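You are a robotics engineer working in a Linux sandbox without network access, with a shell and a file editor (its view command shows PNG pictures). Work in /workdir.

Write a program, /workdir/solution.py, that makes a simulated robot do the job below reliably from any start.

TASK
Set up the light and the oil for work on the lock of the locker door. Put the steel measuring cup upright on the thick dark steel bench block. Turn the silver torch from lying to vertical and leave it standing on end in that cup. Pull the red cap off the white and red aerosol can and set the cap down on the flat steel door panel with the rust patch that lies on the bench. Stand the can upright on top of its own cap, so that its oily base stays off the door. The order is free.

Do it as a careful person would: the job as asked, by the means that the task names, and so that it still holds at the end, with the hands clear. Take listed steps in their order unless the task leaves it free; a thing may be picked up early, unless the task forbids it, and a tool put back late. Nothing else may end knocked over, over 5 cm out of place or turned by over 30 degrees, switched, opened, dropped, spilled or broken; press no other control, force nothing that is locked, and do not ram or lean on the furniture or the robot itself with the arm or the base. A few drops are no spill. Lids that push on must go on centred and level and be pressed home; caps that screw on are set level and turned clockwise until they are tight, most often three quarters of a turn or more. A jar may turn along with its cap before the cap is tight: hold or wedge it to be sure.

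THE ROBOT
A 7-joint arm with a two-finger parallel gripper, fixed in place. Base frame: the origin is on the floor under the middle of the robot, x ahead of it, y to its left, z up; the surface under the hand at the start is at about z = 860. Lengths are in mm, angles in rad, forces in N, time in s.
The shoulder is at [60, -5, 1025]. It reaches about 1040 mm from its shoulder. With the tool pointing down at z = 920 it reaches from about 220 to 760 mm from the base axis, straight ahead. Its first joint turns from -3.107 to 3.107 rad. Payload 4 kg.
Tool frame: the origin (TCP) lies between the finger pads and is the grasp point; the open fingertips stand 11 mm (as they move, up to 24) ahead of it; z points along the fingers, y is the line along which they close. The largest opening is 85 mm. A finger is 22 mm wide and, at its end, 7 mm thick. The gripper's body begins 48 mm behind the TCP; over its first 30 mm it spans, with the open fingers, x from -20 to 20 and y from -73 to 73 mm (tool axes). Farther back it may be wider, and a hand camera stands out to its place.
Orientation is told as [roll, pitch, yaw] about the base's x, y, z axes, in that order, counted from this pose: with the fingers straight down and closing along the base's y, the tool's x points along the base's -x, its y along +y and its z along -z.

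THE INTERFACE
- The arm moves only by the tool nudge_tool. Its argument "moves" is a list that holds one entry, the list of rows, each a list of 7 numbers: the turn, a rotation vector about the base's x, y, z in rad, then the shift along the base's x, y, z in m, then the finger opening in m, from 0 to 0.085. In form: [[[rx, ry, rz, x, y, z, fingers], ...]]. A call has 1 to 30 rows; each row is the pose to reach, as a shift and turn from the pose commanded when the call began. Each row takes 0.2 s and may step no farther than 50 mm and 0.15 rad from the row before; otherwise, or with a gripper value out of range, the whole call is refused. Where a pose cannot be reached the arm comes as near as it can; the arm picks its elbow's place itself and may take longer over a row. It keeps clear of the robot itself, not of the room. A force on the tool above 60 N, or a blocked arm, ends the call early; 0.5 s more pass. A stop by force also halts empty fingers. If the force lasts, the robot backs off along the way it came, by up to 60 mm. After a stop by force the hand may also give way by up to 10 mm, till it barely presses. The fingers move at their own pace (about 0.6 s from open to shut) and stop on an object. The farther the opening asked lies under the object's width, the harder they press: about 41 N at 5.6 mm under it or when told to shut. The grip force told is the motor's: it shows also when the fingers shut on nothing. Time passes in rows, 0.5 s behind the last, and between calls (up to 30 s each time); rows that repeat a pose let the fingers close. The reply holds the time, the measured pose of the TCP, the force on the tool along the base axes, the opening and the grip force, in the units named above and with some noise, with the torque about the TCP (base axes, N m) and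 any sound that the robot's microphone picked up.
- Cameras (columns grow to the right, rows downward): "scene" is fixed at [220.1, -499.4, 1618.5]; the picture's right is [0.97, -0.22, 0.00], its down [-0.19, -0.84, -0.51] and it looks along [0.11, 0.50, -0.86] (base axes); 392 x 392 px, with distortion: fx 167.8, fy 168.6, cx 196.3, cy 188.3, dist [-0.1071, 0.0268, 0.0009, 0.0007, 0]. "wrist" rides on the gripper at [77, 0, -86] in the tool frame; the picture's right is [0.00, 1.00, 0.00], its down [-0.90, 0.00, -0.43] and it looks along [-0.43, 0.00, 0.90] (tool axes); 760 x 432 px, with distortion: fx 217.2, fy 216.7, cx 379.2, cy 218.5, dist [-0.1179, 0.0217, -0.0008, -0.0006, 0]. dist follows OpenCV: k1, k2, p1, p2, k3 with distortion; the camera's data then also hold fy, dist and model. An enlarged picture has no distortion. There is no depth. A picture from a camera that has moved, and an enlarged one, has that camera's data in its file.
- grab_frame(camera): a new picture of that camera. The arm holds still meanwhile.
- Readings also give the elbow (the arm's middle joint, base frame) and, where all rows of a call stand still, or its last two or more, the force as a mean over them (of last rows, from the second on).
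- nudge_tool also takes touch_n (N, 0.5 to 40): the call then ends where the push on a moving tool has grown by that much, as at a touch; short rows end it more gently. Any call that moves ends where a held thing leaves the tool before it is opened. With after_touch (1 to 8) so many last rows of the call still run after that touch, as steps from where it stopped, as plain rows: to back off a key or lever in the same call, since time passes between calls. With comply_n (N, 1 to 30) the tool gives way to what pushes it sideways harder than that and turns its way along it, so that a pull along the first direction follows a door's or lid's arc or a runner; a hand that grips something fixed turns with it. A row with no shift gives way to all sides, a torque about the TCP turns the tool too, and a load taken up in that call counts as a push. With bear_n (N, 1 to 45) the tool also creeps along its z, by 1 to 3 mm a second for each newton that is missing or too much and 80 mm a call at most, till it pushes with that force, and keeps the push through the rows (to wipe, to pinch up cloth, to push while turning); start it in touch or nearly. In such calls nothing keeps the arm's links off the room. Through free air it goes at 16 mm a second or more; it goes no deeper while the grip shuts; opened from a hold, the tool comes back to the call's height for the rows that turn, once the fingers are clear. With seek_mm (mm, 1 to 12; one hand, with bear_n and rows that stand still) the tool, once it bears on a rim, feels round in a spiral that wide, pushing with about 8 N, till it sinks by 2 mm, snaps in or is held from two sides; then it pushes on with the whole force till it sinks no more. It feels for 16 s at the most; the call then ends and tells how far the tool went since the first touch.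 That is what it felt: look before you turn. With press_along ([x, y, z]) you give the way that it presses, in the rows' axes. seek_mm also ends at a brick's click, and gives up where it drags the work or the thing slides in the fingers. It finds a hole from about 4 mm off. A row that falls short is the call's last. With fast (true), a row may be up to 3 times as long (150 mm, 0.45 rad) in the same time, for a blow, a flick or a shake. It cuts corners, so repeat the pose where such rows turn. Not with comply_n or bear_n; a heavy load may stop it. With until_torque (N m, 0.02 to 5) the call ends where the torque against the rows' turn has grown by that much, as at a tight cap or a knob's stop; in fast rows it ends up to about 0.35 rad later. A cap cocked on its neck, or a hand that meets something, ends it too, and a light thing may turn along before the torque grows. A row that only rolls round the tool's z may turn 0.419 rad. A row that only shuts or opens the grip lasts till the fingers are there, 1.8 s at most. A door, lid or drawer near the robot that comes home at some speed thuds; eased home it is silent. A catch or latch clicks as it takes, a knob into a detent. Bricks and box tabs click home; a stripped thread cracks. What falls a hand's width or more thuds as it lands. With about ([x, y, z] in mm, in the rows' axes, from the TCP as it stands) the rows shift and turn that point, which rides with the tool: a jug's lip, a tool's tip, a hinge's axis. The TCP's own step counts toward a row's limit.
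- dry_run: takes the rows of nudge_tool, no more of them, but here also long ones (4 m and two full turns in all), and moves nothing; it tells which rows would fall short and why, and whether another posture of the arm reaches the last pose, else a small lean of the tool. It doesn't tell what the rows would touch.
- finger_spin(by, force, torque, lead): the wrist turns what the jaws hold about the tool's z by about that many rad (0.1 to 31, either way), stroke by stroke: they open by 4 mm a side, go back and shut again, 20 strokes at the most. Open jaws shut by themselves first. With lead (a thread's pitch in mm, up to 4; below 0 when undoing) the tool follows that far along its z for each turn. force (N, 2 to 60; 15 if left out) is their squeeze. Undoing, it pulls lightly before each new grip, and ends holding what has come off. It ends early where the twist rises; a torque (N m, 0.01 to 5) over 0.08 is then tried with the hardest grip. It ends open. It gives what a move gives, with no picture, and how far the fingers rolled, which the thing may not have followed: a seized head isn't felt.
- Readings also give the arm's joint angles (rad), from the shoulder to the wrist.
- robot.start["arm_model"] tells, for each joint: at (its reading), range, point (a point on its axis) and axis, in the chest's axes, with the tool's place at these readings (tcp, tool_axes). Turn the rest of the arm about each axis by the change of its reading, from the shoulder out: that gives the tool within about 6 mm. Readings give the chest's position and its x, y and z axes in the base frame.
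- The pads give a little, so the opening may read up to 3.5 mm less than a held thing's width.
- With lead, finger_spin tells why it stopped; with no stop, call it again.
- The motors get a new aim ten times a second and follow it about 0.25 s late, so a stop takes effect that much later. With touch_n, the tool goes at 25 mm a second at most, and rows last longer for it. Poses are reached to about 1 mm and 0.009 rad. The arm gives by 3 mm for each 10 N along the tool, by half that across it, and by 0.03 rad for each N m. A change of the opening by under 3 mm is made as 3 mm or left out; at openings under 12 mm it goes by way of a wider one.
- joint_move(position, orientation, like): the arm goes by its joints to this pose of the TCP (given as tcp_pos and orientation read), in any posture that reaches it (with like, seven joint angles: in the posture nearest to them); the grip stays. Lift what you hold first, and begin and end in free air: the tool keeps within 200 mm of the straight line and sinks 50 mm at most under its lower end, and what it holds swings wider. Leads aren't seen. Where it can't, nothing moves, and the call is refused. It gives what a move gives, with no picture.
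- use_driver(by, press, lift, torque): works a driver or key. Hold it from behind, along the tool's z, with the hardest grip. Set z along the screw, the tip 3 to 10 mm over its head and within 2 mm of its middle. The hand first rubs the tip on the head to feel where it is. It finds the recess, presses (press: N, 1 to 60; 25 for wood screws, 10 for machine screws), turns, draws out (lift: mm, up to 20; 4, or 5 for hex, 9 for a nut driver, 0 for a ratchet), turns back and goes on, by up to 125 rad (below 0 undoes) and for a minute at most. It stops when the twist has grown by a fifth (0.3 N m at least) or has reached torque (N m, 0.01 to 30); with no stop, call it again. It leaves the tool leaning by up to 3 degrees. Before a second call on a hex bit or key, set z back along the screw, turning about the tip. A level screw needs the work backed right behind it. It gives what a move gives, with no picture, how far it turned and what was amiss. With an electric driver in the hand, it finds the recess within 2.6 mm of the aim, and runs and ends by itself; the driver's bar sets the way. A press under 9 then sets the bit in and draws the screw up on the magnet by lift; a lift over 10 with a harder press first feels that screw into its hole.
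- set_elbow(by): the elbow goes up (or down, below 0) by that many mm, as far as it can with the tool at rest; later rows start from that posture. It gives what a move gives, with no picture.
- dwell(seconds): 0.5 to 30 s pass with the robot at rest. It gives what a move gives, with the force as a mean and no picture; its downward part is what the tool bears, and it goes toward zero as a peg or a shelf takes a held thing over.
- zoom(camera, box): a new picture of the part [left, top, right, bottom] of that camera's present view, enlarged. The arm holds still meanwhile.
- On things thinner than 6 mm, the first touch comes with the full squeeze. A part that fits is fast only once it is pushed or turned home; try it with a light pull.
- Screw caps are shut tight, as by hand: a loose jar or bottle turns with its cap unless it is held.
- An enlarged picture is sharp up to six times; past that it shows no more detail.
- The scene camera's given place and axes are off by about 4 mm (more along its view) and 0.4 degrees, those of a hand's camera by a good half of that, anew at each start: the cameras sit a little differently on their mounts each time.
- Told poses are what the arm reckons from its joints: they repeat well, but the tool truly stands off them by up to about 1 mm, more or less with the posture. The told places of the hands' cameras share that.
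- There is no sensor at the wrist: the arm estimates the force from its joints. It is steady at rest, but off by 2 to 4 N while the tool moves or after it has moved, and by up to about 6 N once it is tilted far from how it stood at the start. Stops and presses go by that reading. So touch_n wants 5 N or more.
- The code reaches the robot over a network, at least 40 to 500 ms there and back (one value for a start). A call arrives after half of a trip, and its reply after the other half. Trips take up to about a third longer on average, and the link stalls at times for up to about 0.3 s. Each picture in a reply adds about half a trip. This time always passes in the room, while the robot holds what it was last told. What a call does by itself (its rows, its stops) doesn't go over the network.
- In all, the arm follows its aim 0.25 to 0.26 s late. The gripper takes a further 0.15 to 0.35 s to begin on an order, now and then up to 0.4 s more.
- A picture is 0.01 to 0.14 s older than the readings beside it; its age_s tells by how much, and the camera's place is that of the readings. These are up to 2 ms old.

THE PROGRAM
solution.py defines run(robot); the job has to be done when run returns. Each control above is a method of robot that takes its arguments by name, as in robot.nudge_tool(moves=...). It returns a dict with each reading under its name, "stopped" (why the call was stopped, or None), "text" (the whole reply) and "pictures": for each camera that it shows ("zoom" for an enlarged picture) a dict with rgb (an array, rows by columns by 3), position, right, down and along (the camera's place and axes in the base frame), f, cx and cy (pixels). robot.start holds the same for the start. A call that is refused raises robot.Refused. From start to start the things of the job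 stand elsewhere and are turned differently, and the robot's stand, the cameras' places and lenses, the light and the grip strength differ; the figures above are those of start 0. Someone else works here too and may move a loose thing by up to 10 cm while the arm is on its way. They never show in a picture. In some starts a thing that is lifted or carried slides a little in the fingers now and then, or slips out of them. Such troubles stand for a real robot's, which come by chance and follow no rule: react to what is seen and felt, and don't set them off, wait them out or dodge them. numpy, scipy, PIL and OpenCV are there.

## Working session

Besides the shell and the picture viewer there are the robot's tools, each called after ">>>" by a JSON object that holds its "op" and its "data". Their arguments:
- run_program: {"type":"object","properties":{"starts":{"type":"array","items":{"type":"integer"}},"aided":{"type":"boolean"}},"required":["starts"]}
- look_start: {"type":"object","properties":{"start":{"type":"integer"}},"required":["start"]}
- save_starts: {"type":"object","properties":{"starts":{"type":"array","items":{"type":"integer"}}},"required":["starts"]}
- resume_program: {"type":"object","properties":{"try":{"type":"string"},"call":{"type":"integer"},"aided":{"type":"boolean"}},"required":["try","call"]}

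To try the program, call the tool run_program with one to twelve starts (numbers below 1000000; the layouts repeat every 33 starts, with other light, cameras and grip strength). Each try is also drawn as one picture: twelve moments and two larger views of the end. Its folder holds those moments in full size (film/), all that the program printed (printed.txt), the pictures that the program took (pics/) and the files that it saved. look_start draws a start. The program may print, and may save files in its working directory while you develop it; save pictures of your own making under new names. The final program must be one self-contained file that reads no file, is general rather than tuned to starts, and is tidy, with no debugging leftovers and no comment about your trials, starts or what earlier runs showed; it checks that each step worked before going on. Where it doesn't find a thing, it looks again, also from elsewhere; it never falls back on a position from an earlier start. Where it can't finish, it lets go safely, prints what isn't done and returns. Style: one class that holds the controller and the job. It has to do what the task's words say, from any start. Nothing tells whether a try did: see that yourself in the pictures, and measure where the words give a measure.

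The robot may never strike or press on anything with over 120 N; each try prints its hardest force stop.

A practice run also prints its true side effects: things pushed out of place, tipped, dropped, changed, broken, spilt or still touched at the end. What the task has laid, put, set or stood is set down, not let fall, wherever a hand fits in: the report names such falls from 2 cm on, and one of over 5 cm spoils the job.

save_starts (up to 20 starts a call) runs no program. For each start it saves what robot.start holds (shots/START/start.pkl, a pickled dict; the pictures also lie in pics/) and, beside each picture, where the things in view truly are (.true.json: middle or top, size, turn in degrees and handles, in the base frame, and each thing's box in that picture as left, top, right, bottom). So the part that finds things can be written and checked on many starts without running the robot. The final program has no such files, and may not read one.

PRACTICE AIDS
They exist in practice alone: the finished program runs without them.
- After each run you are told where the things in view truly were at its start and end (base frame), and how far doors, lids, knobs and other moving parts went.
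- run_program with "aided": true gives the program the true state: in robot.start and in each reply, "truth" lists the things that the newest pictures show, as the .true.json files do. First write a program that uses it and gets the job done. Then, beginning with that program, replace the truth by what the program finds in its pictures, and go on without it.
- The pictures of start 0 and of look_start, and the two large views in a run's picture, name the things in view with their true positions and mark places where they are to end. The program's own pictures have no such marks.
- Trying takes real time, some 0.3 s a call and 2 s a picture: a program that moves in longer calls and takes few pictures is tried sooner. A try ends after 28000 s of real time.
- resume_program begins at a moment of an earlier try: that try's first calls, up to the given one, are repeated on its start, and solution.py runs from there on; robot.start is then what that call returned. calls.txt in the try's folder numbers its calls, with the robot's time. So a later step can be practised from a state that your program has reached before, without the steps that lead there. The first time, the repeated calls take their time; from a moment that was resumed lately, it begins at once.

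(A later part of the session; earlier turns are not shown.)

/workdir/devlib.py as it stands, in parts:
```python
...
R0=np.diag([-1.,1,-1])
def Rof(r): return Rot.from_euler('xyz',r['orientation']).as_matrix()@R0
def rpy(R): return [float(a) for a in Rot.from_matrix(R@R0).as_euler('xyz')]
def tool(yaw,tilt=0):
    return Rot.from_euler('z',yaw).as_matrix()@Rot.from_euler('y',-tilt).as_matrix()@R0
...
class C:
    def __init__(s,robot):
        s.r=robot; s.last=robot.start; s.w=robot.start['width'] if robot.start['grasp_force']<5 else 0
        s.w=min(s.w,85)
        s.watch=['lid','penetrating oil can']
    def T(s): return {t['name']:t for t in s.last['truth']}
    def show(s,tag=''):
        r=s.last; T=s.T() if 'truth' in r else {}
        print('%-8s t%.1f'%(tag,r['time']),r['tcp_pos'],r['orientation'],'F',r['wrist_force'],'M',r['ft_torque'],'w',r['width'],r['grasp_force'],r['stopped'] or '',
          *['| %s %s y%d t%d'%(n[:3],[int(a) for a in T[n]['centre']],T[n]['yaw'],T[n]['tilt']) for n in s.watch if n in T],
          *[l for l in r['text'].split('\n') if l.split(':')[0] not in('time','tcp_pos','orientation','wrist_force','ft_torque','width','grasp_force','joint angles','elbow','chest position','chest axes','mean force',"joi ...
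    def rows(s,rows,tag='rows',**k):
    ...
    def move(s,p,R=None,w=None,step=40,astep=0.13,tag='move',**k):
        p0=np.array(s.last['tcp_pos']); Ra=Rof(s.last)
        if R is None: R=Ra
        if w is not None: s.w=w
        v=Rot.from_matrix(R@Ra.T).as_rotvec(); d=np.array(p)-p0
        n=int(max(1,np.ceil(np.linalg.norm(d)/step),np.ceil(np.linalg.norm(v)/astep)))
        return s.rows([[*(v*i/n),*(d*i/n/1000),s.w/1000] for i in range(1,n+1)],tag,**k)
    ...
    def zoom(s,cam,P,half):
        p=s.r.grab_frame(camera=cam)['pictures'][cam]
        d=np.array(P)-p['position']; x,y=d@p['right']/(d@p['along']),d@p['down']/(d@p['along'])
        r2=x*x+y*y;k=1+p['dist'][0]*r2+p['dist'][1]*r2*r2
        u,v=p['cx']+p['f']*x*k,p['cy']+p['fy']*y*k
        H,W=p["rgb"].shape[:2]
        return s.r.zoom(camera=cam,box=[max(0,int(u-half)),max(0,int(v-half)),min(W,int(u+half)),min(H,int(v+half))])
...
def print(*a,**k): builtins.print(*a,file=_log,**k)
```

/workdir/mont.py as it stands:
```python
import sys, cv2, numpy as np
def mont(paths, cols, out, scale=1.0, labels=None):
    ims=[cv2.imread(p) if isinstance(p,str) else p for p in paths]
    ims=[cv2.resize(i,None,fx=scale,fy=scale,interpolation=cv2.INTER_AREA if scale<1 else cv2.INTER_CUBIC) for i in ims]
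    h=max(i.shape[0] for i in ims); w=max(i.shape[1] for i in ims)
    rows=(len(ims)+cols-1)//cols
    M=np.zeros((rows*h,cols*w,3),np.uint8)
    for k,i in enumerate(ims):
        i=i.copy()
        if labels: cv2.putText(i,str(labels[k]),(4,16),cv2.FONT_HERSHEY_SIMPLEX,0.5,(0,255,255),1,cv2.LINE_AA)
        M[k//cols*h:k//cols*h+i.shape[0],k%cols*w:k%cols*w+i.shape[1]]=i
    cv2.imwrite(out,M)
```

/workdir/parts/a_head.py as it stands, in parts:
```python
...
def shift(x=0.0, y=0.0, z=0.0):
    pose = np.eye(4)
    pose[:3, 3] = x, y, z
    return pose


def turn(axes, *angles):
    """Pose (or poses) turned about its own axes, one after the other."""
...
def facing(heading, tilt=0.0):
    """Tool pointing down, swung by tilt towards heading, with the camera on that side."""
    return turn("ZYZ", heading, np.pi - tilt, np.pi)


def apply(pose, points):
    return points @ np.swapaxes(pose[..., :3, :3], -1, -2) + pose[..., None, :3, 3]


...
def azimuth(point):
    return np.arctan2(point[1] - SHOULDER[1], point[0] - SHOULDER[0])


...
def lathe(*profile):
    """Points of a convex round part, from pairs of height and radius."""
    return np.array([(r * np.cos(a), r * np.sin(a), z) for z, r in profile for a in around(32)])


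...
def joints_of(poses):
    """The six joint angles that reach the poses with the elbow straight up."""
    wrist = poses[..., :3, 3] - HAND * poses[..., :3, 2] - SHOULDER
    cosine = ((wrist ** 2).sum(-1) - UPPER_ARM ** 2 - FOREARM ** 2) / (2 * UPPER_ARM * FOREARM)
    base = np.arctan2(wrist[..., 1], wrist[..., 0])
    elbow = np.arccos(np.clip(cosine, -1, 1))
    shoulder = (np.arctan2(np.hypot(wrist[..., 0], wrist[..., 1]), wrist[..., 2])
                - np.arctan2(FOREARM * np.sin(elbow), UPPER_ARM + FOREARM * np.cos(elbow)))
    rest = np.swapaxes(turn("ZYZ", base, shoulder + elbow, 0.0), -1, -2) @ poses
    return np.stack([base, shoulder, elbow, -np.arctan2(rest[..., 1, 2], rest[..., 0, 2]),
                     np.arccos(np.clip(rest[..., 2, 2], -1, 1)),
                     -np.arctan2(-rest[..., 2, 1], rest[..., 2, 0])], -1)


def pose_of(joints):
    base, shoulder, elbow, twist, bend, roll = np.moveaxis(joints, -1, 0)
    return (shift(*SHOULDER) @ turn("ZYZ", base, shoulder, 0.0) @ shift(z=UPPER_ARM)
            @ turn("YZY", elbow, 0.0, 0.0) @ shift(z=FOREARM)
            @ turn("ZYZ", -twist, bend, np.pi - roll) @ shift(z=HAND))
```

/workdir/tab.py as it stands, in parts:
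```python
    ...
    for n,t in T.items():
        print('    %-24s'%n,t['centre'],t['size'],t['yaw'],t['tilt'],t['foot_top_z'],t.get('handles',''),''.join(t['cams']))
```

View /workdir/v/a.png

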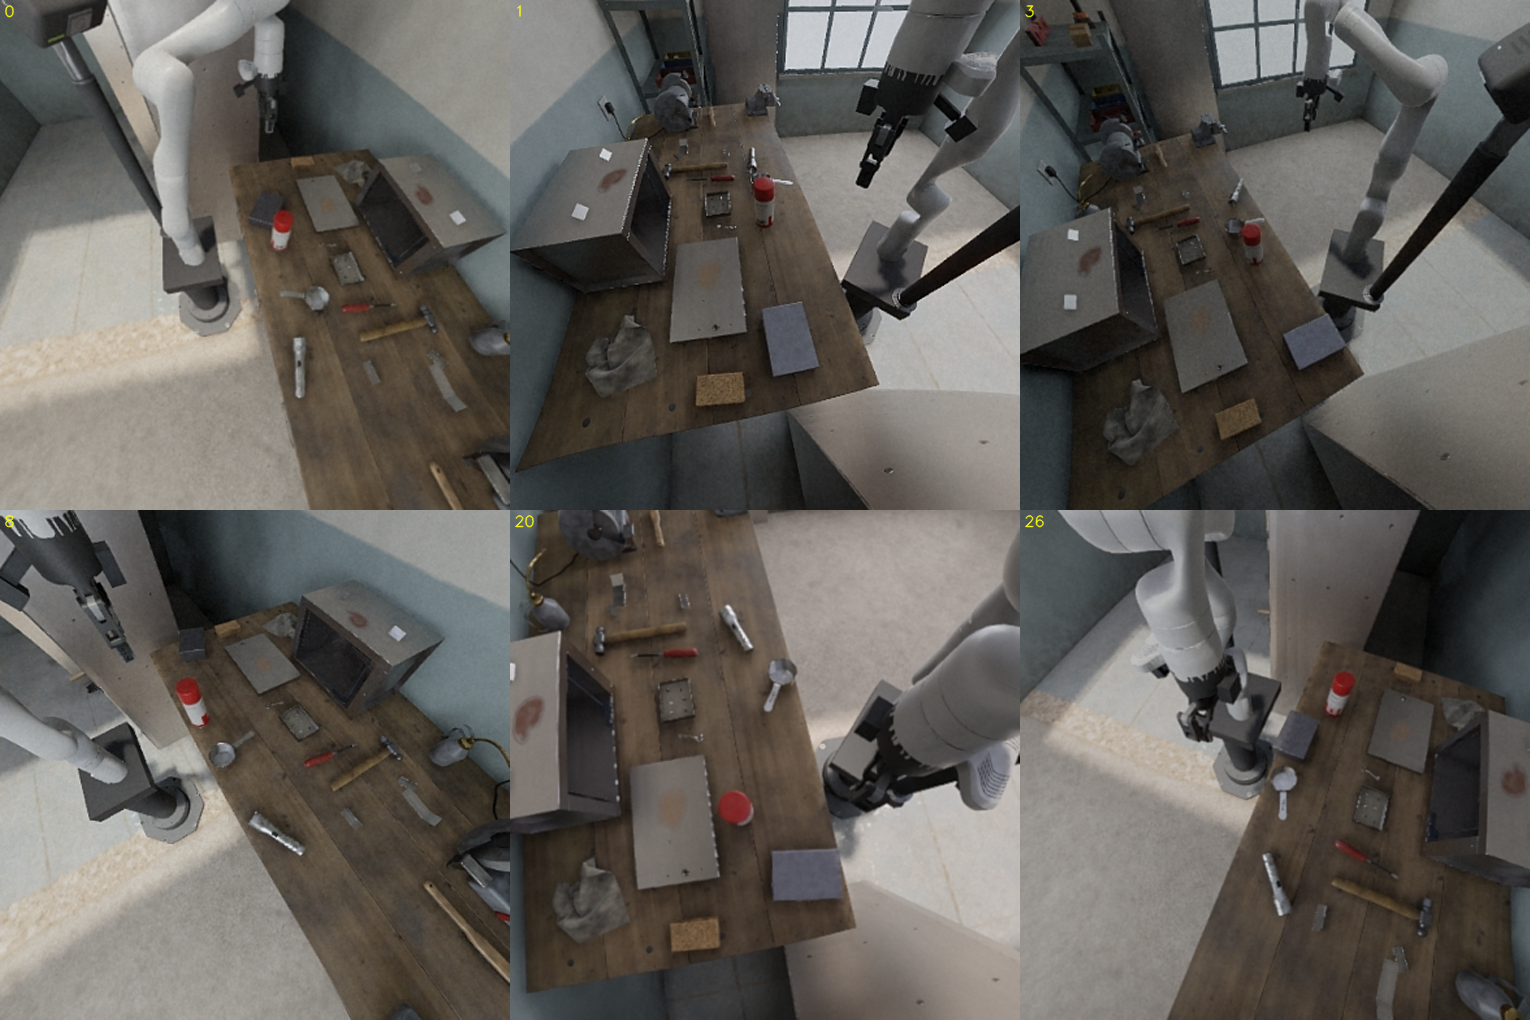

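View /workdir/start0/pics/000_wrist.png

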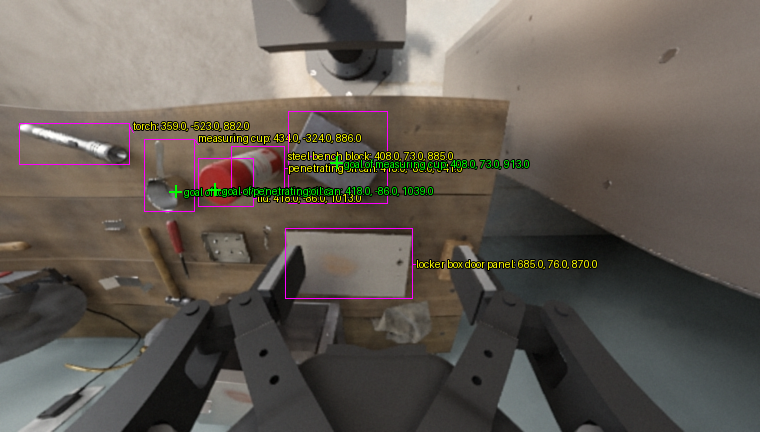

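```bash
cd /workdir && python - <<'E'
# bench end / cabinet / box relative to door, from rectified scene pictures
import pickle, json, numpy as np, cv2, sys
sys.path.insert(0,'.')
from mont import mont
ims=[]
for s in (1,6,8,10,17,20,26,30):
    d=pickle.load(open(f'shots/{s}/start.pkl','rb')); p=d['pictures']['scene']
    T={t['name']:t for t in json.load(open(f'shots/{s}/pics/000_scene.true.json'))['things']}
    t=T['locker box door panel']; y=np.radians(t['yaw'])
    u=-np.array([np.cos(y),np.sin(y),0]); v=np.array([u[1],-u[0],0])
    a,b=np.meshgrid(np.arange(450,-1050,-2.),np.arange(350,-650,-2.))
    P=np.array([*t['centre'][:2],860])+a[...,None]*u+b[...,None]*v-p['position']
    x,yy=P@p['right']/(P@p['along']),P@p['down']/(P@p['along']); r2=x*x+yy*yy; k=1+p['dist'][0]*r2+p['dist'][1]*r2*r2
    im=cv2.remap(p['rgb'][...,::-1],(p['cx']+p['f']*x*k).astype('f4'),(p['cy']+p['fy']*yy*k).astype('f4'),1).copy()
    for g in range(400,-1050,-100): cv2.line(im,((450-g)//2,170),((450-g)//2,180),(0,255,0))
    for g in range(300,-650,-100): cv2.line(im,(220,(350-g)//2),(230,(350-g)//2),(0,255,0))
    S=np.array([60,0,0])-[*t['centre'][:2],0]; cv2.circle(im,(int((450-S@u)/2),int((350-S@v)/2)),5,(0,0,255))
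    ims.append(im)
mont(ims,2,'v/a.png',0.8,(1,6,8,10,17,20,26,30))
E
```

```text
(no output)
```

View /workdir/v/a.png

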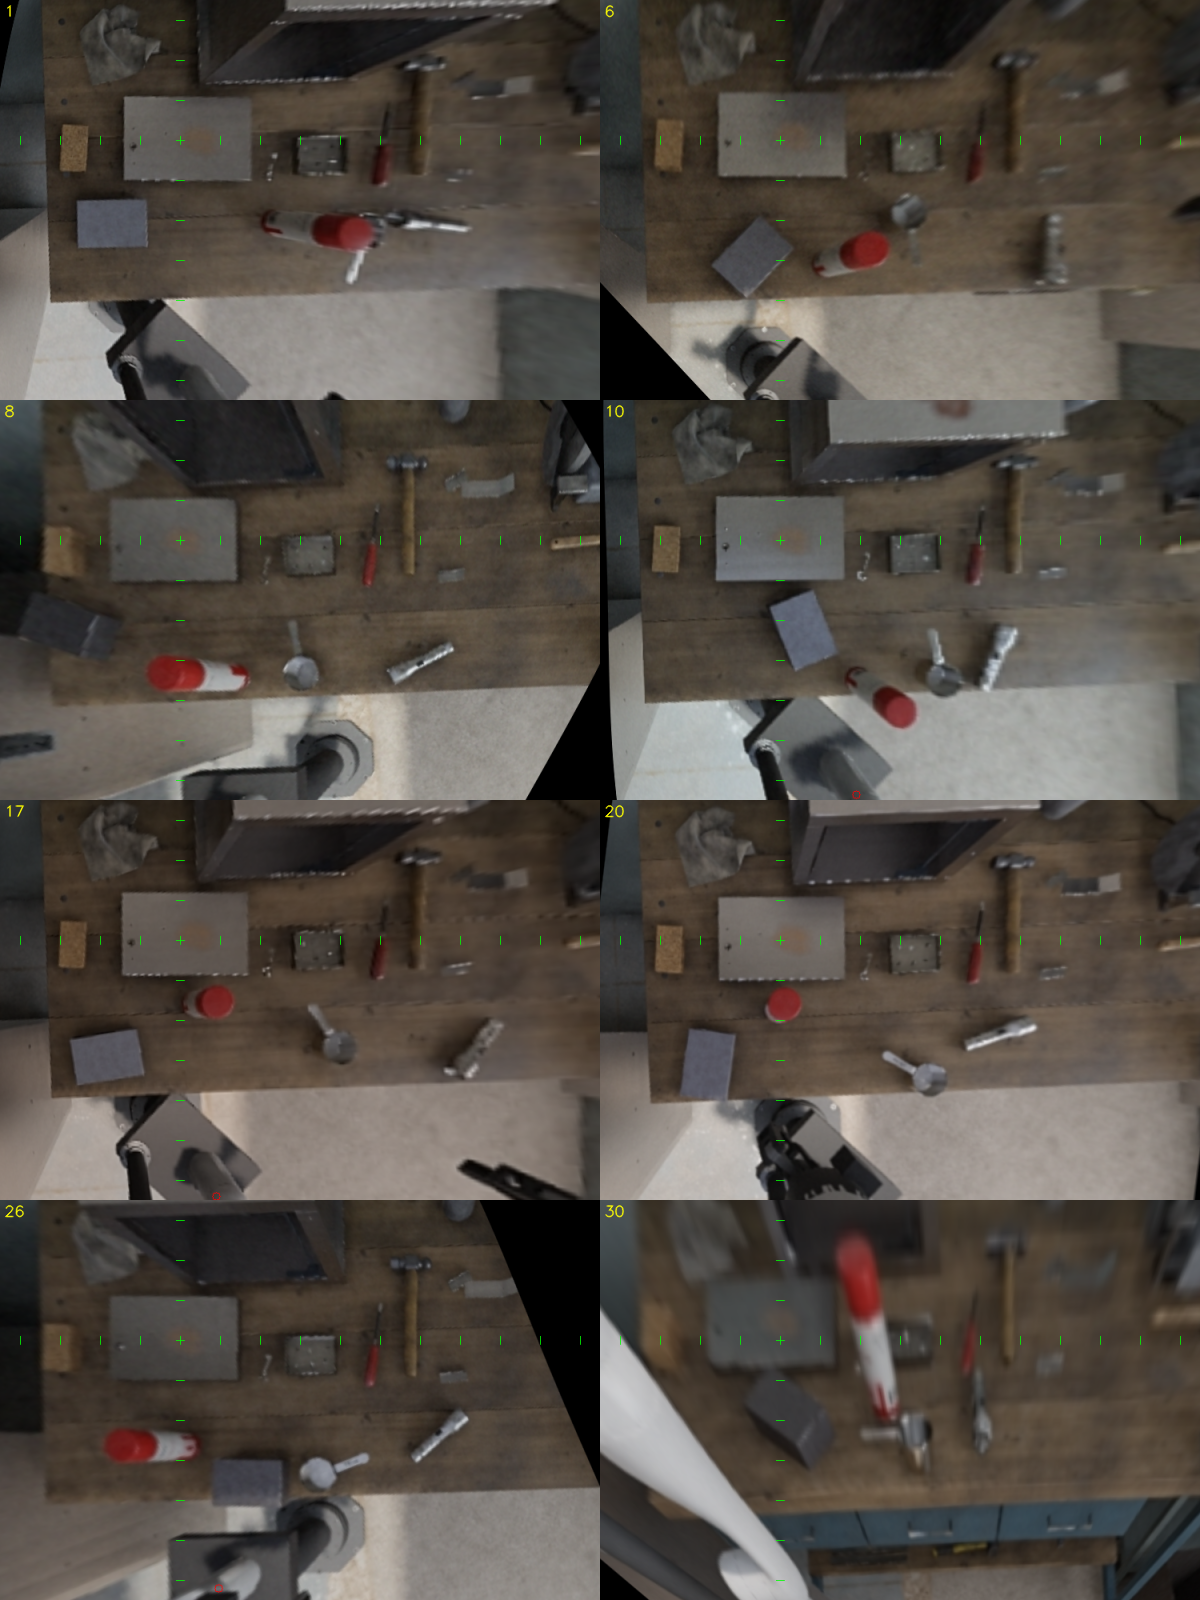

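```bash
cd /workdir && cat > parts/b_shapes.py <<'E'


# Each thing is a list of convex parts, with its origin in the middle of its base.
SHAPES = {
    "cap": [lathe((0, 33), (44, 33), (46, 31))],
    "can": [lathe((0, 33), (129, 33)), lathe((129, 30), (147, 14)), lathe((147, 7), (162, 7))],
    "cup": [lathe((0, 35), (52, 39)), box((39, 126), (-8.5, 8.5), (49, 52))],
    "torch": [lathe((0, 14.5), (106, 14.5)), lathe((106, 14.5), (122, 21.5), (167, 21.5))],
    "block": [box((-80, 80), (-55, 55), (0, 50))],
    "door": [box((-153.5, 153.5), (-100.5, 100.5), (0, 20))],
}
HEIGHT = {name: max(part[:, 2].max() for part in parts) for name, parts in SHAPES.items()}
CAP_SEAT = 130.0    # height of the cap's edge on the can
CUP_FLOOR = 5.0


def hand_spheres(opening):
    """Middles and radii of spheres that fill the hand, in the tool frame."""
    half = opening / 2
    tip = 24.0 - 13.0 * (opening / OPEN) ** 2.5
    side = [(7, half + 3.5, tip - 4, 4), (-7, half + 3.5, tip - 4, 4), (0, half + 7, tip - 24, 11),
            (0, half + 15, tip - 46, 14), (0, 32 + 0.65 * half, -66, 17),
            (87, 25, -106, 28), (58, 24, -165, 34)]
    middle = [(0, 0, -70, 22), (-40, 0, -92, 16), (-40, 0, -108, 16), (87, 0, -106, 28)]
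    middle += [(0, 0, z, 48) for z in (-125, -170, -215, -260, -310)]
    spheres = np.array(middle + side + [(x, -y, z, r) for x, y, z, r in side], float)
    return spheres[:, :3], spheres[:, 3]


def distance_to(part, points):
    """Distance of points from the cylinder or box that bounds a part."""
    low, high = part.min(0), part.max(0)
    outside = np.abs(points - (low + high) / 2) - (high - low) / 2
    if len(part) > 8:
        outside = np.stack([np.hypot(points[..., 0], points[..., 1]) - high[0], outside[..., 2]], -1)
    return np.linalg.norm(np.maximum(outside, 0), axis=-1) + np.minimum(outside.max(-1), 0)


def options(pairs):
    """Poses and their costs as two arrays."""
    poses, costs = zip(*pairs)
    return np.array(poses), np.array(costs, float)
E
cat > parts/d_job.py <<'E'


class Trouble(Exception):
    """A step did not go as planned."""


class Job:
    def __init__(self, robot):
        self.robot = robot
        self.things = {}        # name -> pose
        self.held = None        # name of the thing in the fingers
        self.in_hand = None     # its pose in the tool frame
        self.walls = []         # (point, normal) of planes that the hand stays in front of
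        self.opening = OPEN
        self.note(robot.start)

    # ---------------------------------------------------------------- moving the arm

    def note(self, reply):
        self.reply = reply
        self.tool = (shift(*reply["tcp_pos"]) @ turn("ZYX", *reply["orientation"][::-1])
                     @ np.diag([-1.0, 1, -1, 1]))
        if self.held:
            self.things[self.held] = self.tool @ self.in_hand

    def rows(self, poses, **settings):
        """Runs tool poses as rows. Tells whether a touch ended them."""
        for first in range(0, len(poses), 30):
            rows = [[*Rotation.from_matrix(pose[:3, :3] @ self.tool[:3, :3].T).as_rotvec(),
                     *(pose[:3, 3] - self.tool[:3, 3]) / 1000, self.opening / 1000]
                    for pose in poses[first:first + 30]]
            self.note(self.robot.nudge_tool(moves=[np.array(rows).tolist()], **settings))
            stopped = self.reply["stopped"] or ""
            if self.held and ("left the tool" in stopped or not self.gripping()):
                name, self.held = self.held, None
                raise Trouble(f"the {name} slipped out of the fingers")
            if "as much as was asked" in stopped:
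                return True
            if stopped and gap(self.tool, poses[first:first + 30][-1])[0] > 4:
                raise Trouble(f"the arm stopped: {stopped}")
        return False

    def gripping(self):
        return self.reply["width"] > self.least_width

    def fingers(self, opening):
        self.opening = opening
        self.rows([self.tool] * 2)

    @staticmethod
    def within_limits(poses):
        joints = joints_of(poses)
        return ((joints > JOINT_LOW) & (joints < JOINT_HIGH)).all(-1)

    def reachable(self, pose):
        """The pose, leaned away from the robot as far as it takes to reach it."""
        heading = azimuth(pose[:3, 3])
        leaned = turn("ZYZ", heading, -np.arange(0, 0.9, 0.005), -heading) @ pose
        leaned[:, :3, 3] = pose[:3, 3]
        return leaned[np.argmax(self.within_limits(leaned))]

    def straight(self, goal, step=20.0, **settings):
        """Moves the TCP along a line. Tells whether a touch ended the move."""
        length, angle = gap(self.tool, goal)
        count = int(max(length / step, angle / 0.05)) + 1
        swing = Rotation.from_matrix(self.tool[:3, :3].T @ goal[:3, :3]).as_rotvec()
        poses = []
        for share in np.arange(1, count + 1) / count:
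            pose = self.tool + share * (goal - self.tool)
            pose[:3, :3] = self.tool[:3, :3] @ Rotation.from_rotvec(share * swing).as_matrix()
            poses.append(self.reachable(pose))
        return self.rows(poses, **settings)

    def clearance(self, poses, opening, skip=(), load=None, floor=BENCH + CLUTTER):
        """Least distance of the hand, and of a load in it, from all that is known."""
        middles, radii = hand_spheres(opening)
        if load is not None:
            middles, radii = np.vstack([middles, load]), np.r_[radii, np.zeros(len(load))]
        points = apply(poses, middles)
        floors = np.where(radii > 15, BENCH + CLUTTER, floor)
        free = np.minimum(points[..., 2] - floors, np.linalg.norm(points[..., :2] - SHOULDER[:2], axis=-1) - 90)
        for point, normal in self.walls:
            free = np.minimum(free, (points - point) @ normal)
        for name, pose in self.things.items():
            if name not in skip:
                local = (points - pose[:3, 3]) @ pose[:3, :3]
                for part in SHAPES[name]:
                    free = np.minimum(free, distance_to(part, local))
        return (free - radii).min(-1)

    def travel(self, goal):
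        """Goes to a pose by the joints, on the lowest way that is clear."""
        goal = self.reachable(goal)
        load = apply(self.in_hand, np.vstack(SHAPES[self.held])[::2]) if self.held else None
        opening = self.reply["width"] if self.held else max(self.opening, self.reply["width"])
        ways = []
        for rise in (0, 25, 50, 80, 120, 170, 230):
            top = min(self.tool[2, 3], goal[2, 3]) + rise
            stops = [self.tool] + [self.reachable(shift(z=top - end[2, 3]) @ end) if top > end[2, 3] else end
                                   for end in (self.tool, goal)] + [goal]
            joints = joints_of(np.array(stops))
            joints[1:] = np.clip(joints[1:], JOINT_LOW, JOINT_HIGH)
            way = pose_of(np.vstack([np.linspace(a, b, 60) for a, b in zip(joints, joints[1:])]))
            free = self.clearance(way, opening, skip=(self.held,), load=load)
            ways.append((min(free.min() - min(free[0] - 2, free[-1] - 2, 15), 0), -rise, way))
        lack, _, way = max(ways, key=lambda entry: entry[:2])
        if lack < -10:
            raise Trouble("there is no clear way")
        pace = (30, 0.1) if self.held else (42, 0.13)
        steps = np.max(np.array([gap(a, b) for a, b in zip(way, way[1:])]) / pace, axis=1)
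        reached = np.r_[0, np.cumsum(steps)]
        marks = np.interp(np.arange(1, int(reached[-1]) + 5), [0, 2, int(reached[-1]) + 2, int(reached[-1]) + 4],
                          [0, min(0.9, reached[-1] / 2), max(reached[-1] - 0.9, reached[-1] / 2), reached[-1]])
        joints = joints_of(way)
        self.rows(pose_of(np.stack([np.interp(marks, reached, angles) for angles in joints.T], -1)))

    def unwind(self, goal):
        """Goes to a pose high over the bench and takes the plain posture there."""
        goal = self.reachable(goal)
        angles = Rotation.from_matrix(goal[:3, :3] @ np.diag([-1.0, 1, -1])).as_euler("xyz")
        self.note(self.robot.joint_move(position=goal[:3, 3].tolist(), orientation=angles.tolist(),
                                        like=np.insert(joints_of(goal), 2, 0).tolist()))

    # ---------------------------------------------------------------- choosing grips and places

    @staticmethod
    def strain(poses):
        """A cost that grows as the joints near their limits; endless past them."""
        joints = joints_of(poses)
        margin = np.minimum(joints - JOINT_LOW, JOINT_HIGH - joints)
        cost = (np.maximum(0.5 - margin, 0) ** 2).sum(-1) * 4 + 0.1 * np.abs(joints[..., [3, 5]]).sum(-1)
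        return np.where(margin.min(-1) > 0, cost, np.inf)

    def crowding(self, poses, opening, name):
        """A cost that grows as the hand nears other things; endless where it meets them."""
        back = np.array([shift(z=-z) for z in (0, 35, 70)])
        skip = (name, "can", "cap") if name == "cap" else (name,)
        free = self.clearance(poses[:, None] @ back, opening, skip=skip, floor=BENCH - 8).min(-1)
        return np.where(free > 3, (np.maximum(30 - free, 0) / 15) ** 2, np.inf)

    def best_place(self, name, grips, costs, goals, opening):
        """The cheapest pair of a grip and a goal: its grip and the thing's pose at the goal."""
        places = goals[0][None] @ grips[:, None]
        total = (costs[:, None] + goals[1][None] + self.strain(places)).ravel()
        places = places.reshape(-1, 4, 4)
        best = np.argsort(total)[:3000]
        total = total[best] + self.crowding(places[best], opening, name)
        if not np.isfinite(total.min()):
            return None
        grip, goal = divmod(best[total.argmin()], len(goals[0]))
        return grips[grip], goals[0][goal], total.min()

    def plan(self, name, grips, goals, opening):
        picks = self.things[name] @ grips[0]
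        costs = grips[1] + self.strain(picks) + self.crowding(picks, opening, name)
        best = np.argsort(costs)[:100]
        return self.best_place(name, grips[0][best], costs[best], goals, opening)

    @staticmethod
    def grips_of(name):
        """Tool poses in the thing's frame, with their costs, and the opening to come with."""
        if name == "cap":
            return options((shift(z=16.3) @ facing(a), 0) for a in around(24)), OPEN
        if name == "cup":
            return options((turn("ZYZ", a, 0, 0) @ shift(36.5, 0, 38) @ facing(side), np.cos(a) / 2)
                           for a in around(24) if np.cos(a) < 0.6 for side in (np.pi / 2, -np.pi / 2)), 34.0
        if name == "can":
            return options((shift(z=105) @ facing(a, tilt) @ shift(z=-3), 2 * abs(tilt - 0.9))
                           for a in around(24) for tilt in (0.8, 0.9, 1.05, 1.2)), OPEN
        return options((shift(z=87) @ facing(a, tilt) @ turn("ZYZ", spin, 0, 0) @ shift(z=-depth),
                        1.5 * abs(tilt - 1.1) + 0.2 * depth)
                       for a in around(48) for tilt in (1.0, 1.15, 1.3, 1.45, 1.6, 1.75)
                       for spin in (0, np.pi) for depth in (6, 8, 10)), 58.0

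    def goals_of(self, name):
        """Poses in which the thing may end, with their costs."""
        spins = turn("ZYZ", around(24), 0, 0)
        if name == "cap":
            door = self.things["door"]
            spots = [(door @ shift(x, y, HEIGHT["door"]), (x / 120) ** 2 + (y / 50) ** 2)
                     for x in (-70, -35, 0, 35, 70) for y in (-54, -42, -28, 0, 28, 42, 54)]
            heading = azimuth(door[:3, 3])
            return options((shift(*spot[:3, 3]) @ turn("ZYZ", heading, -lean, 0) @ spin, cost + 40 * lean)
                           for spot, cost in spots for lean in (0, 0.025, 0.05) for spin in spins[::2])
        if name == "cup":
            top = self.things["block"] @ shift(z=HEIGHT["block"])
            heading = azimuth(top[:3, 3])
            return options((shift(*top[:3, 3]) @ turn("ZYZ", heading + a, 0, 0), 1 - np.cos(a)) for a in around(24))
        below, height = ("cap", HEIGHT["cap"]) if name == "can" else ("cup", CUP_FLOOR)
        return options((shift(*self.things[below][:3, 3]) @ shift(z=height) @ spin, 0) for spin in spins)

    # ---------------------------------------------------------------- taking and setting down

    def take(self, name):
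        grips, opening = self.grips_of(name)
        self.opening = opening
        for _ in range(4):
            choice = self.plan(name, grips, self.goals_of(name), opening)
            if choice is None:
                raise Trouble(f"there is no grip for the {name}")
            grip, known = choice[0], self.things[name]
            self.travel(known @ grip @ shift(z=-100))
            self.look_at(name)
            if self.moved(name, known) < 15:
                break
        else:
            raise Trouble(f"the {name} does not stay in place")
        pick = self.things[name] @ grip
        self.straight(pick @ shift(z=-60))
        if self.straight(pick, step=5, touch_n=TOUCH) and gap(self.tool, pick)[0] > 4:
            self.straight(pick @ shift(z=-100))
            raise Trouble(f"the fingers met something on the way to the {name}")
        self.fingers(0.0)
        self.least_width = {"cap": 55, "can": 55, "torch": 20, "cup": -1}[name]
        if not self.gripping():
            raise Trouble(f"the fingers missed the {name}")
        self.held, self.in_hand = name, np.linalg.inv(grip)

    def moved(self, name, known):
        return np.abs(apply(known, np.vstack(SHAPES[name])) - apply(self.things[name], np.vstack(SHAPES[name]))).max()

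    def lowest(self, name):
        return apply(self.things[name], np.vstack(SHAPES[name]))[:, 2].min()

    def put(self, name, below):
        opening = self.grips_of(name)[1]
        self.straight(shift(z=max(BENCH + CLUTTER + 20 - self.lowest(name), 15)) @ self.tool, step=12)
        over = {"cap": 60, "can": 25, "cup": 30, "torch": 65}[name]
        for look in range(2):
            choice = self.best_place(name, np.linalg.inv(self.in_hand)[None], np.zeros(1), self.goals_of(name), opening)
            if choice is None:
                raise Trouble(f"there is no way to set the {name} down")
            place = choice[1] @ choice[0]
            if look == 0:
                back = -place[:3, 2] * (1, 1, 0)
                back *= {"can": 150, "torch": 80}.get(name, 0) / max(np.linalg.norm(back), 1e-6)
                self.travel(shift(*back) @ shift(z=over) @ place)
                self.look_at(below)
        self.straight(shift(z=over) @ place)
        self.straight(shift(z=12) @ place, step=10)
        if not self.straight(shift(z=-8) @ place, step=2, touch_n=TOUCH):
            raise Trouble(f"the {name} found nothing to stand on")
        self.held = None
        self.fingers(opening)
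        self.straight(self.tool @ shift(z=-100), step=12)
        self.look_at(name)

    def pull_cap(self):
        """Works the gripped cap off the can."""
        if "pop" not in self.reply["text"]:
            for press, rock in ((2, 0.06), (5, 0.1), (8, 0.14)):
                rows = [[*self.tool[:3, 0] * rock * share, 0, 0, -press / 1000, 0]
                        for share in (0, 0.5, 1, 0, -0.5, -1, 0)]
                for before, row in zip([np.zeros(7)] + rows, rows):
                    self.note(self.robot.nudge_tool(moves=[[(np.array(row) - before).tolist()]]))
                    if "pop" in self.reply["text"]:
                        break
                else:
                    self.note(self.robot.nudge_tool(moves=[[[0, 0, 0, 0, 0, press / 1000, 0]]]))
                    continue
                break
        self.straight(shift(z=45) @ self.tool, step=8)
        self.look_at("can")

    def survey(self):
        self.find_all()
        door = self.things["door"]
        along = door[:3, 0] * np.sign((door[:3, 3] - self.things["torch"][:3, 3]) @ door[:3, 0])
        behind = door[:3, 1] * np.sign((door[:3, 3] - SHOULDER) @ door[:3, 1])
        self.walls = [(door[:3, 3] + 315 * along, -along), (door[:3, 3] + 140 * behind, -behind)]

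    def run(self):
        self.survey()
        for name, below in (("cap", "door"), ("can", "cap"), ("cup", "block"), ("torch", "cup")):
            self.take(name)
            if name == "cap":
                self.pull_cap()
            self.put(name, below)
        self.travel(shift(z=150) @ self.tool)
E
cat > dev.py <<'E'
import sys, pickle, builtins, traceback, os
sys.path.insert(0,'/workdir')
import numpy as np
from core import *
import core
_log=open('log.txt','a',buffering=1)
def log(*a): builtins.print(*a,file=_log)
NAMES={'measuring cup':'cup','steel bench block':'block','torch':'torch','penetrating oil can':'can','locker box door panel':'door','lid':'cap'}
def tpose(t):
    n=NAMES[t['name']]; c=np.array(t['centre'],float); y=np.radians(t['yaw'])
    if n=='door': return shift(c[0],c[1],c[2]-10)@turn('ZYZ',y,0,0)
    if n=='cup': return shift(*c)@turn('ZYZ',y,0,0)@shift(-43.5,0,-26)
    if n=='torch':
        if t['foot_top_z'][1]-t['foot_top_z'][0]>150: return shift(*c)@shift(z=-83.5)
        return shift(*c)@turn('ZYZ',y,np.pi/2-0.05,0)@shift(0,0,-83.5)
    return shift(*c)@turn('ZYZ',y,0,0)@shift(z=-HEIGHT[n]/2)
SKIP=('time','tcp_pos','orientation','wrist_force','ft_torque','width','grasp_force','joint angles','elbow','chest position','chest axes','mean force',"joints allow a turn about the tool's z of")
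class Spy:
    def __init__(s,robot):
        s.r=robot; s.start=robot.start; s.Refused=robot.Refused; s.job=None; s.n=0; s.truth={}; s.pics=[]; s.take(robot.start,'start')
    def take(s,r,tag):
        for t in r.get('truth',[]):
            if t['name'] in NAMES: s.truth[NAMES[t['name']]]=t
        now={NAMES[t['name']]:t for t in r.get('truth',[]) if t['name'] in NAMES}
        for k,p in (r.get('pictures') or {}).items():
            s.pics.append(dict(p,kind=k,tag=tag,call=s.n,truth=now,reading={a:r[a] for a in ('tcp_pos','orientation','width')},held=s.job and s.job.held,things=s.job and dict(s.job.things)))
        return now
    def __getattr__(s,k):
        f=getattr(s.r,k)
        def g(**a):
            r=f(**a); s.n+=1
            who=' '.join(x.name for x in traceback.extract_stack()[-6:-1] if x.name not in ('run','rows','<module>','g'))
            now=s.take(r,who)
            if 'tcp_pos' not in r: return r
            h=s.job and s.job.held; x=''
            if h and h in now:
                T=shift(*r['tcp_pos'])@turn('ZYX',*r['orientation'][::-1])@np.diag([-1.,1,-1,1])
                x='| %s in hand %s y%d t%d'%(h,((np.array(now[h]['centre'])-T[:3,3])@T[:3,:3]).round(0),now[h]['yaw'],now[h]['tilt'])
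            if k in ('zoom','grab_frame'): log('%d %s %s'%(s.n,k,a.get('camera')),x)
            else: log('%d t%.0f %s'%(s.n,r['time'],who[-24:]),[round(v) for v in r['tcp_pos']],'q',np.round(r['joint angles'],1).tolist(),'F',[round(v) for v in r['wrist_force']],'w',r['width'],round(r['grasp_force']),(r['stopped'] or '')[:28],x,*[l for l in r['text'].split('\n') if l.split(':')[0] not in SKIP and not l.startswith(('stopped','truth'))])
            return r
        return g
    def save(s):
        import cv2
        for p in s.pics: p['rgb']=cv2.imencode('.png',p['rgb'])[1]
        pickle.dump(s.pics,open('views.pkl','wb'))
def go(cls,robot):
    spy=Spy(robot); job=cls(spy); spy.job=job
    try: job.run()
    except Exception as e:
        log('FAILED',traceback.format_exc()[-700:]); builtins.print('FAILED',repr(e))
    spy.save()
E
cat > solution.py <<'E'
import sys; sys.path.insert(0,'/workdir')
from dev import *
class Aided(Job):
    def pull(s):
        for n,t in s.robot.truth.items():
            if n!=s.held: s.things[n]=tpose(t)
    def zoom(s,cam,P,size):
        p=s.robot.start['pictures'][cam]
        if cam=='wrist':
            pos=apply(s.tool,np.array([[77.,0,-86]]))[0]; ax=np.array([[0,1,0],[-.902,0,-.431],[-.431,0,.902]])@s.tool[:3,:3].T
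        else: pos=p['position']; ax=np.array([p['right'],p['down'],p['along']])
        d=ax@(P-pos); x,y=d[:2]/d[2]; r2=x*x+y*y; k=1+p['dist'][0]*r2+p['dist'][1]*r2*r2
        H,W=p['rgb'].shape[:2]; h=min(max(size*p['f']/np.linalg.norm(d),H/12),H/2-1); w=h*W/H
        u=np.clip(p['cx']+p['f']*x*k,w,W-w); v=np.clip(p['cy']+p['fy']*y*k,h,H-h)
        s.robot.zoom(camera=cam,box=[int(u-w),int(v-h),int(u+w),int(v+h)])
    def look_at(s,name):
        s.robot.grab_frame(camera='wrist')
        P=apply(s.things[name],np.array([[0,0,HEIGHT[name]/2]]))[0]
        s.zoom('wrist',P,{'door':200}.get(name,120)); s.zoom('scene',P,200)
        known=dict(s.things); s.pull()
        if name in ('cap','can'): s.things[name][:3,:3]=known[name][:3,:3]
    def find_all(s):
        s.pull(); P=s.things['can'][:3,3]; a=azimuth(P)
        for i,spin in enumerate((1.4,0,-1.4)):
            T=shift(60+430*np.cos(a),430*np.sin(a),1220)@facing(a+spin,0.3)
            (s.travel if i else s.unwind)(T); s.robot.grab_frame(camera='wrist')
        s.robot.zoom(camera='wrist',box=[0,0,760,432]); s.robot.zoom(camera='scene',box=[0,0,392,392])
        s.pull()
def run(robot): go(Aided,robot)
E
cat > build.sh <<'E'
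cd /workdir; cat parts/[a-z]_*.py > core.py
E
sh build.sh; python -c "import core"
```

```text
(no output)
```

>>> {"op": "run_program", "data": {"starts": [0,2], "aided": true}}

```text
start 0: the program ran to its end; ended at 5 s after 2 calls; force stops 0; side effects: none; picture: runs/014_start0/film.png
truly, at the start (base frame, mm): measuring cup middle [434.0, -324.0, 886.0], turned 158.0 degrees; steel bench block middle [408.0, 73.0, 885.0], turned 57.0 degrees; torch middle [359.0, -523.0, 882.0], turned 73.0 degrees; penetrating oil can middle [418.0, -86.0, 941.0], turned -134.0 degrees; locker box door panel middle [685.0, 76.0, 870.0], turned -92.0 degrees; lid middle [418.0, -86.0, 1013.0], turned -134.0 degrees
truly, at the end (base frame, mm): measuring cup middle [434.0, -324.0, 886.0], turned 158.0 degrees; steel bench block middle [408.0, 73.0, 885.0], turned 57.0 degrees; torch middle [359.0, -523.0, 882.0], turned 73.0 degrees; penetrating oil can middle [418.0, -86.0, 941.0], turned -134.0 degrees; locker box door panel middle [685.0, 76.0, 870.0], turned -92.0 degrees; lid middle [418.0, -86.0, 1013.0], turned -134.0 degrees; spare locker key middle [610.0, -135.0, 862.0], turned -20.0 degrees; screw tray middle [635.0, -250.0, 869.0], turned -90.0 degrees; locker box door stop middle [833.0, 8.0, 985.0], turned to 40.0 degrees (shut -45.0, open 60.0)
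truly, parts that move: locker box door stop turns from -45 (shut) to 60 (open) degrees: 40 at the start, 40 to 40 on the way, 40 at the end
FAILED KeyError('tcp_pos')

start 2: the program ran to its end; ended at 3 s after 2 calls; force stops 0; side effects: none; picture: runs/014_start2/film.png
truly, at the start (base frame, mm): measuring cup middle [511.0, 148.0, 886.0], turned -65.0 degrees; steel bench block middle [124.0, 544.0, 885.0], turned -118.0 degrees; torch middle [794.0, -176.0, 882.0], turned 44.0 degrees; penetrating oil can middle [409.0, 253.0, 941.0], turned -62.0 degrees; locker box door panel middle [466.0, 574.0, 870.0], turned -47.0 degrees; lid middle [409.0, 253.0, 1013.0], turned -62.0 degrees
truly, at the end (base frame, mm): measuring cup middle [511.0, 148.0, 886.0], turned -65.0 degrees; steel bench block middle [124.0, 544.0, 885.0], turned -118.0 degrees; torch middle [794.0, -176.0, 882.0], turned 44.0 degrees; penetrating oil can middle [409.0, 253.0, 941.0], turned -62.0 degrees; locker box door panel middle [466.0, 574.0, 870.0], turned -47.0 degrees; lid middle [409.0, 253.0, 1013.0], turned -62.0 degrees; spare locker key middle [562.0, 371.0, 862.0], turned 25.0 degrees; screw tray middle [661.0, 308.0, 869.0], turned -45.0 degrees
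FAILED KeyError('tcp_pos')
```

```bash
cd /workdir && sed -i "s/reading={a:r\[a\] for a in/reading={a:(r if 'tcp_pos' in r else s.job.reply)[a] for a in/; s/            if 'tcp_pos' not in r: return r/            if k=='dry_run': return r/; s/T=shift(\*r\['tcp_pos'\])@turn('ZYX',\*r\['orientation'\]\[::-1\])@np.diag(\[-1.,1,-1,1\])/T=shift(*r['tcp_pos'])@turn('ZYX',*r['orientation'][::-1])@np.diag([-1.,1,-1,1]) if 'tcp_pos' in r else s.job.tool/" dev.py && grep -n "door stop" -A0 shots/*/pics/*.true.json | head -0; python - <<'E'
import json,glob
seen=set()
for f in glob.glob('/workdir/shots/*/pics/*.true.json'):
    for t in json.load(open(f))['things']:
        if t['name'] not in seen: seen.add(t['name']); print(f[15:18],t)
E
```

```text
3/p {'name': 'measuring cup', 'centre': [524.0, 108.0, 886.0], 'size': [165.0, 78.0, 52.0], 'yaw': -147.0, 'tilt': 0, 'foot_top_z': [860.0, 912.0], 'handles': [[483.0, 81.0, 910.0]], 'box': [473, 211, 511, 267]}
3/p {'name': 'steel bench block', 'centre': [153.0, 464.0, 885.0], 'size': [160.0, 110.0, 50.0], 'yaw': 42.0, 'tilt': 0, 'foot_top_z': [860.0, 910.0], 'box': [643, -98, 886, 119]}
3/p {'name': 'torch', 'centre': [649.0, -89.0, 882.0], 'size': [167.0, 44.0, 44.0], 'yaw': 99.0, 'tilt': 0, 'foot_top_z': [860.0, 904.0], 'handles': [[653.0, -112.0, 878.0]], 'box': [368, 263, 433, 283]}
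3/p {'name': 'penetrating oil can', 'centre': [438.0, 223.0, 941.0], 'size': [66.0, 66.0, 162.0], 'yaw': 25.0, 'tilt': 0, 'foot_top_z': [860.0, 1021.0], 'box': [519, 185, 580, 233]}
3/p {'name': 'locker box door panel', 'centre': [501.0, 539.0, 870.0], 'size': [307.0, 20.0, 201.0], 'yaw': -47.0, 'tilt': 90, 'foot_top_z': [860.0, 880.0], 'box': [572, 150, 705, 277]}
3/p {'name': 'lid', 'centre': [438.0, 223.0, 1013.0], 'size': [66.0, 66.0, 46.0], 'yaw': 25.0, 'tilt': 0, 'foot_top_z': [990.0, 1036.0], 'box': [557, 206, 608, 248]}
11/ {'name': 'spare locker key', 'centre': [562.0, 371.0, 862.0], 'size': [68.0, 22.0, 4.0], 'yaw': 25.0, 'tilt': 0, 'foot_top_z': [860.0, 864.0], 'box': [398, 234, 413, 256]}
```

>>> {"op": "run_program", "data": {"starts": [0,2], "aided": true}}

```text
start 0: the program ran to its end; ended at 14 s after 8 calls; force stops 0; side effects: none; picture: runs/015_start0/film.png
truly, at the start (base frame, mm): measuring cup middle [434.0, -324.0, 886.0], turned 158.0 degrees; steel bench block middle [408.0, 73.0, 885.0], turned 57.0 degrees; torch middle [359.0, -523.0, 882.0], turned 73.0 degrees; penetrating oil can middle [418.0, -86.0, 941.0], turned -134.0 degrees; locker box door panel middle [685.0, 76.0, 870.0], turned -92.0 degrees; lid middle [418.0, -86.0, 1013.0], turned -134.0 degrees
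truly, at the end (base frame, mm): measuring cup middle [434.0, -324.0, 886.0], turned 158.0 degrees; steel bench block middle [408.0, 73.0, 885.0], turned 57.0 degrees; torch middle [359.0, -523.0, 882.0], turned 73.0 degrees; penetrating oil can middle [418.0, -86.0, 941.0], turned -134.0 degrees; locker box door panel middle [685.0, 76.0, 870.0], turned -92.0 degrees; lid middle [418.0, -86.0, 1013.0], turned -134.0 degrees; spare locker key middle [610.0, -135.0, 862.0], turned -20.0 degrees; screw tray middle [635.0, -250.0, 869.0], turned -90.0 degrees; locker box door stop middle [833.0, 8.0, 985.0], turned to 40.0 degrees (shut -45.0, open 60.0)
truly, parts that move: locker box door stop turns from -45 (shut) to 60 (open) degrees: 40 at the start, 40 to 40 on the way, 40 at the end
FAILED ValueError('Expected `angles` to be at most 2-dimensional with width equal to number of axes specified, got (24, 1260, 3) for shape')

start 2: the program ran to its end; ended at 10 s after 8 calls; force stops 0; side effects: none; picture: runs/015_start2/film.png
truly, at the start (base frame, mm): measuring cup middle [511.0, 148.0, 886.0], turned -65.0 degrees; steel bench block middle [124.0, 544.0, 885.0], turned -118.0 degrees; torch middle [794.0, -176.0, 882.0], turned 44.0 degrees; penetrating oil can middle [409.0, 253.0, 941.0], turned -62.0 degrees; locker box door panel middle [466.0, 574.0, 870.0], turned -47.0 degrees; lid middle [409.0, 253.0, 1013.0], turned -62.0 degrees
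truly, at the end (base frame, mm): measuring cup middle [511.0, 148.0, 886.0], turned -65.0 degrees; steel bench block middle [124.0, 544.0, 885.0], turned -118.0 degrees; torch middle [794.0, -176.0, 882.0], turned 44.0 degrees; penetrating oil can middle [409.0, 253.0, 941.0], turned -62.0 degrees; locker box door panel middle [466.0, 574.0, 870.0], turned -47.0 degrees; lid middle [409.0, 253.0, 1013.0], turned -62.0 degrees; spare locker key middle [562.0, 371.0, 862.0], turned 25.0 degrees; screw tray middle [661.0, 308.0, 869.0], turned -45.0 degrees
FAILED ValueError('Expected `angles` to be at most 2-dimensional with width equal to number of axes specified, got (24, 1260, 3) for shape')
```

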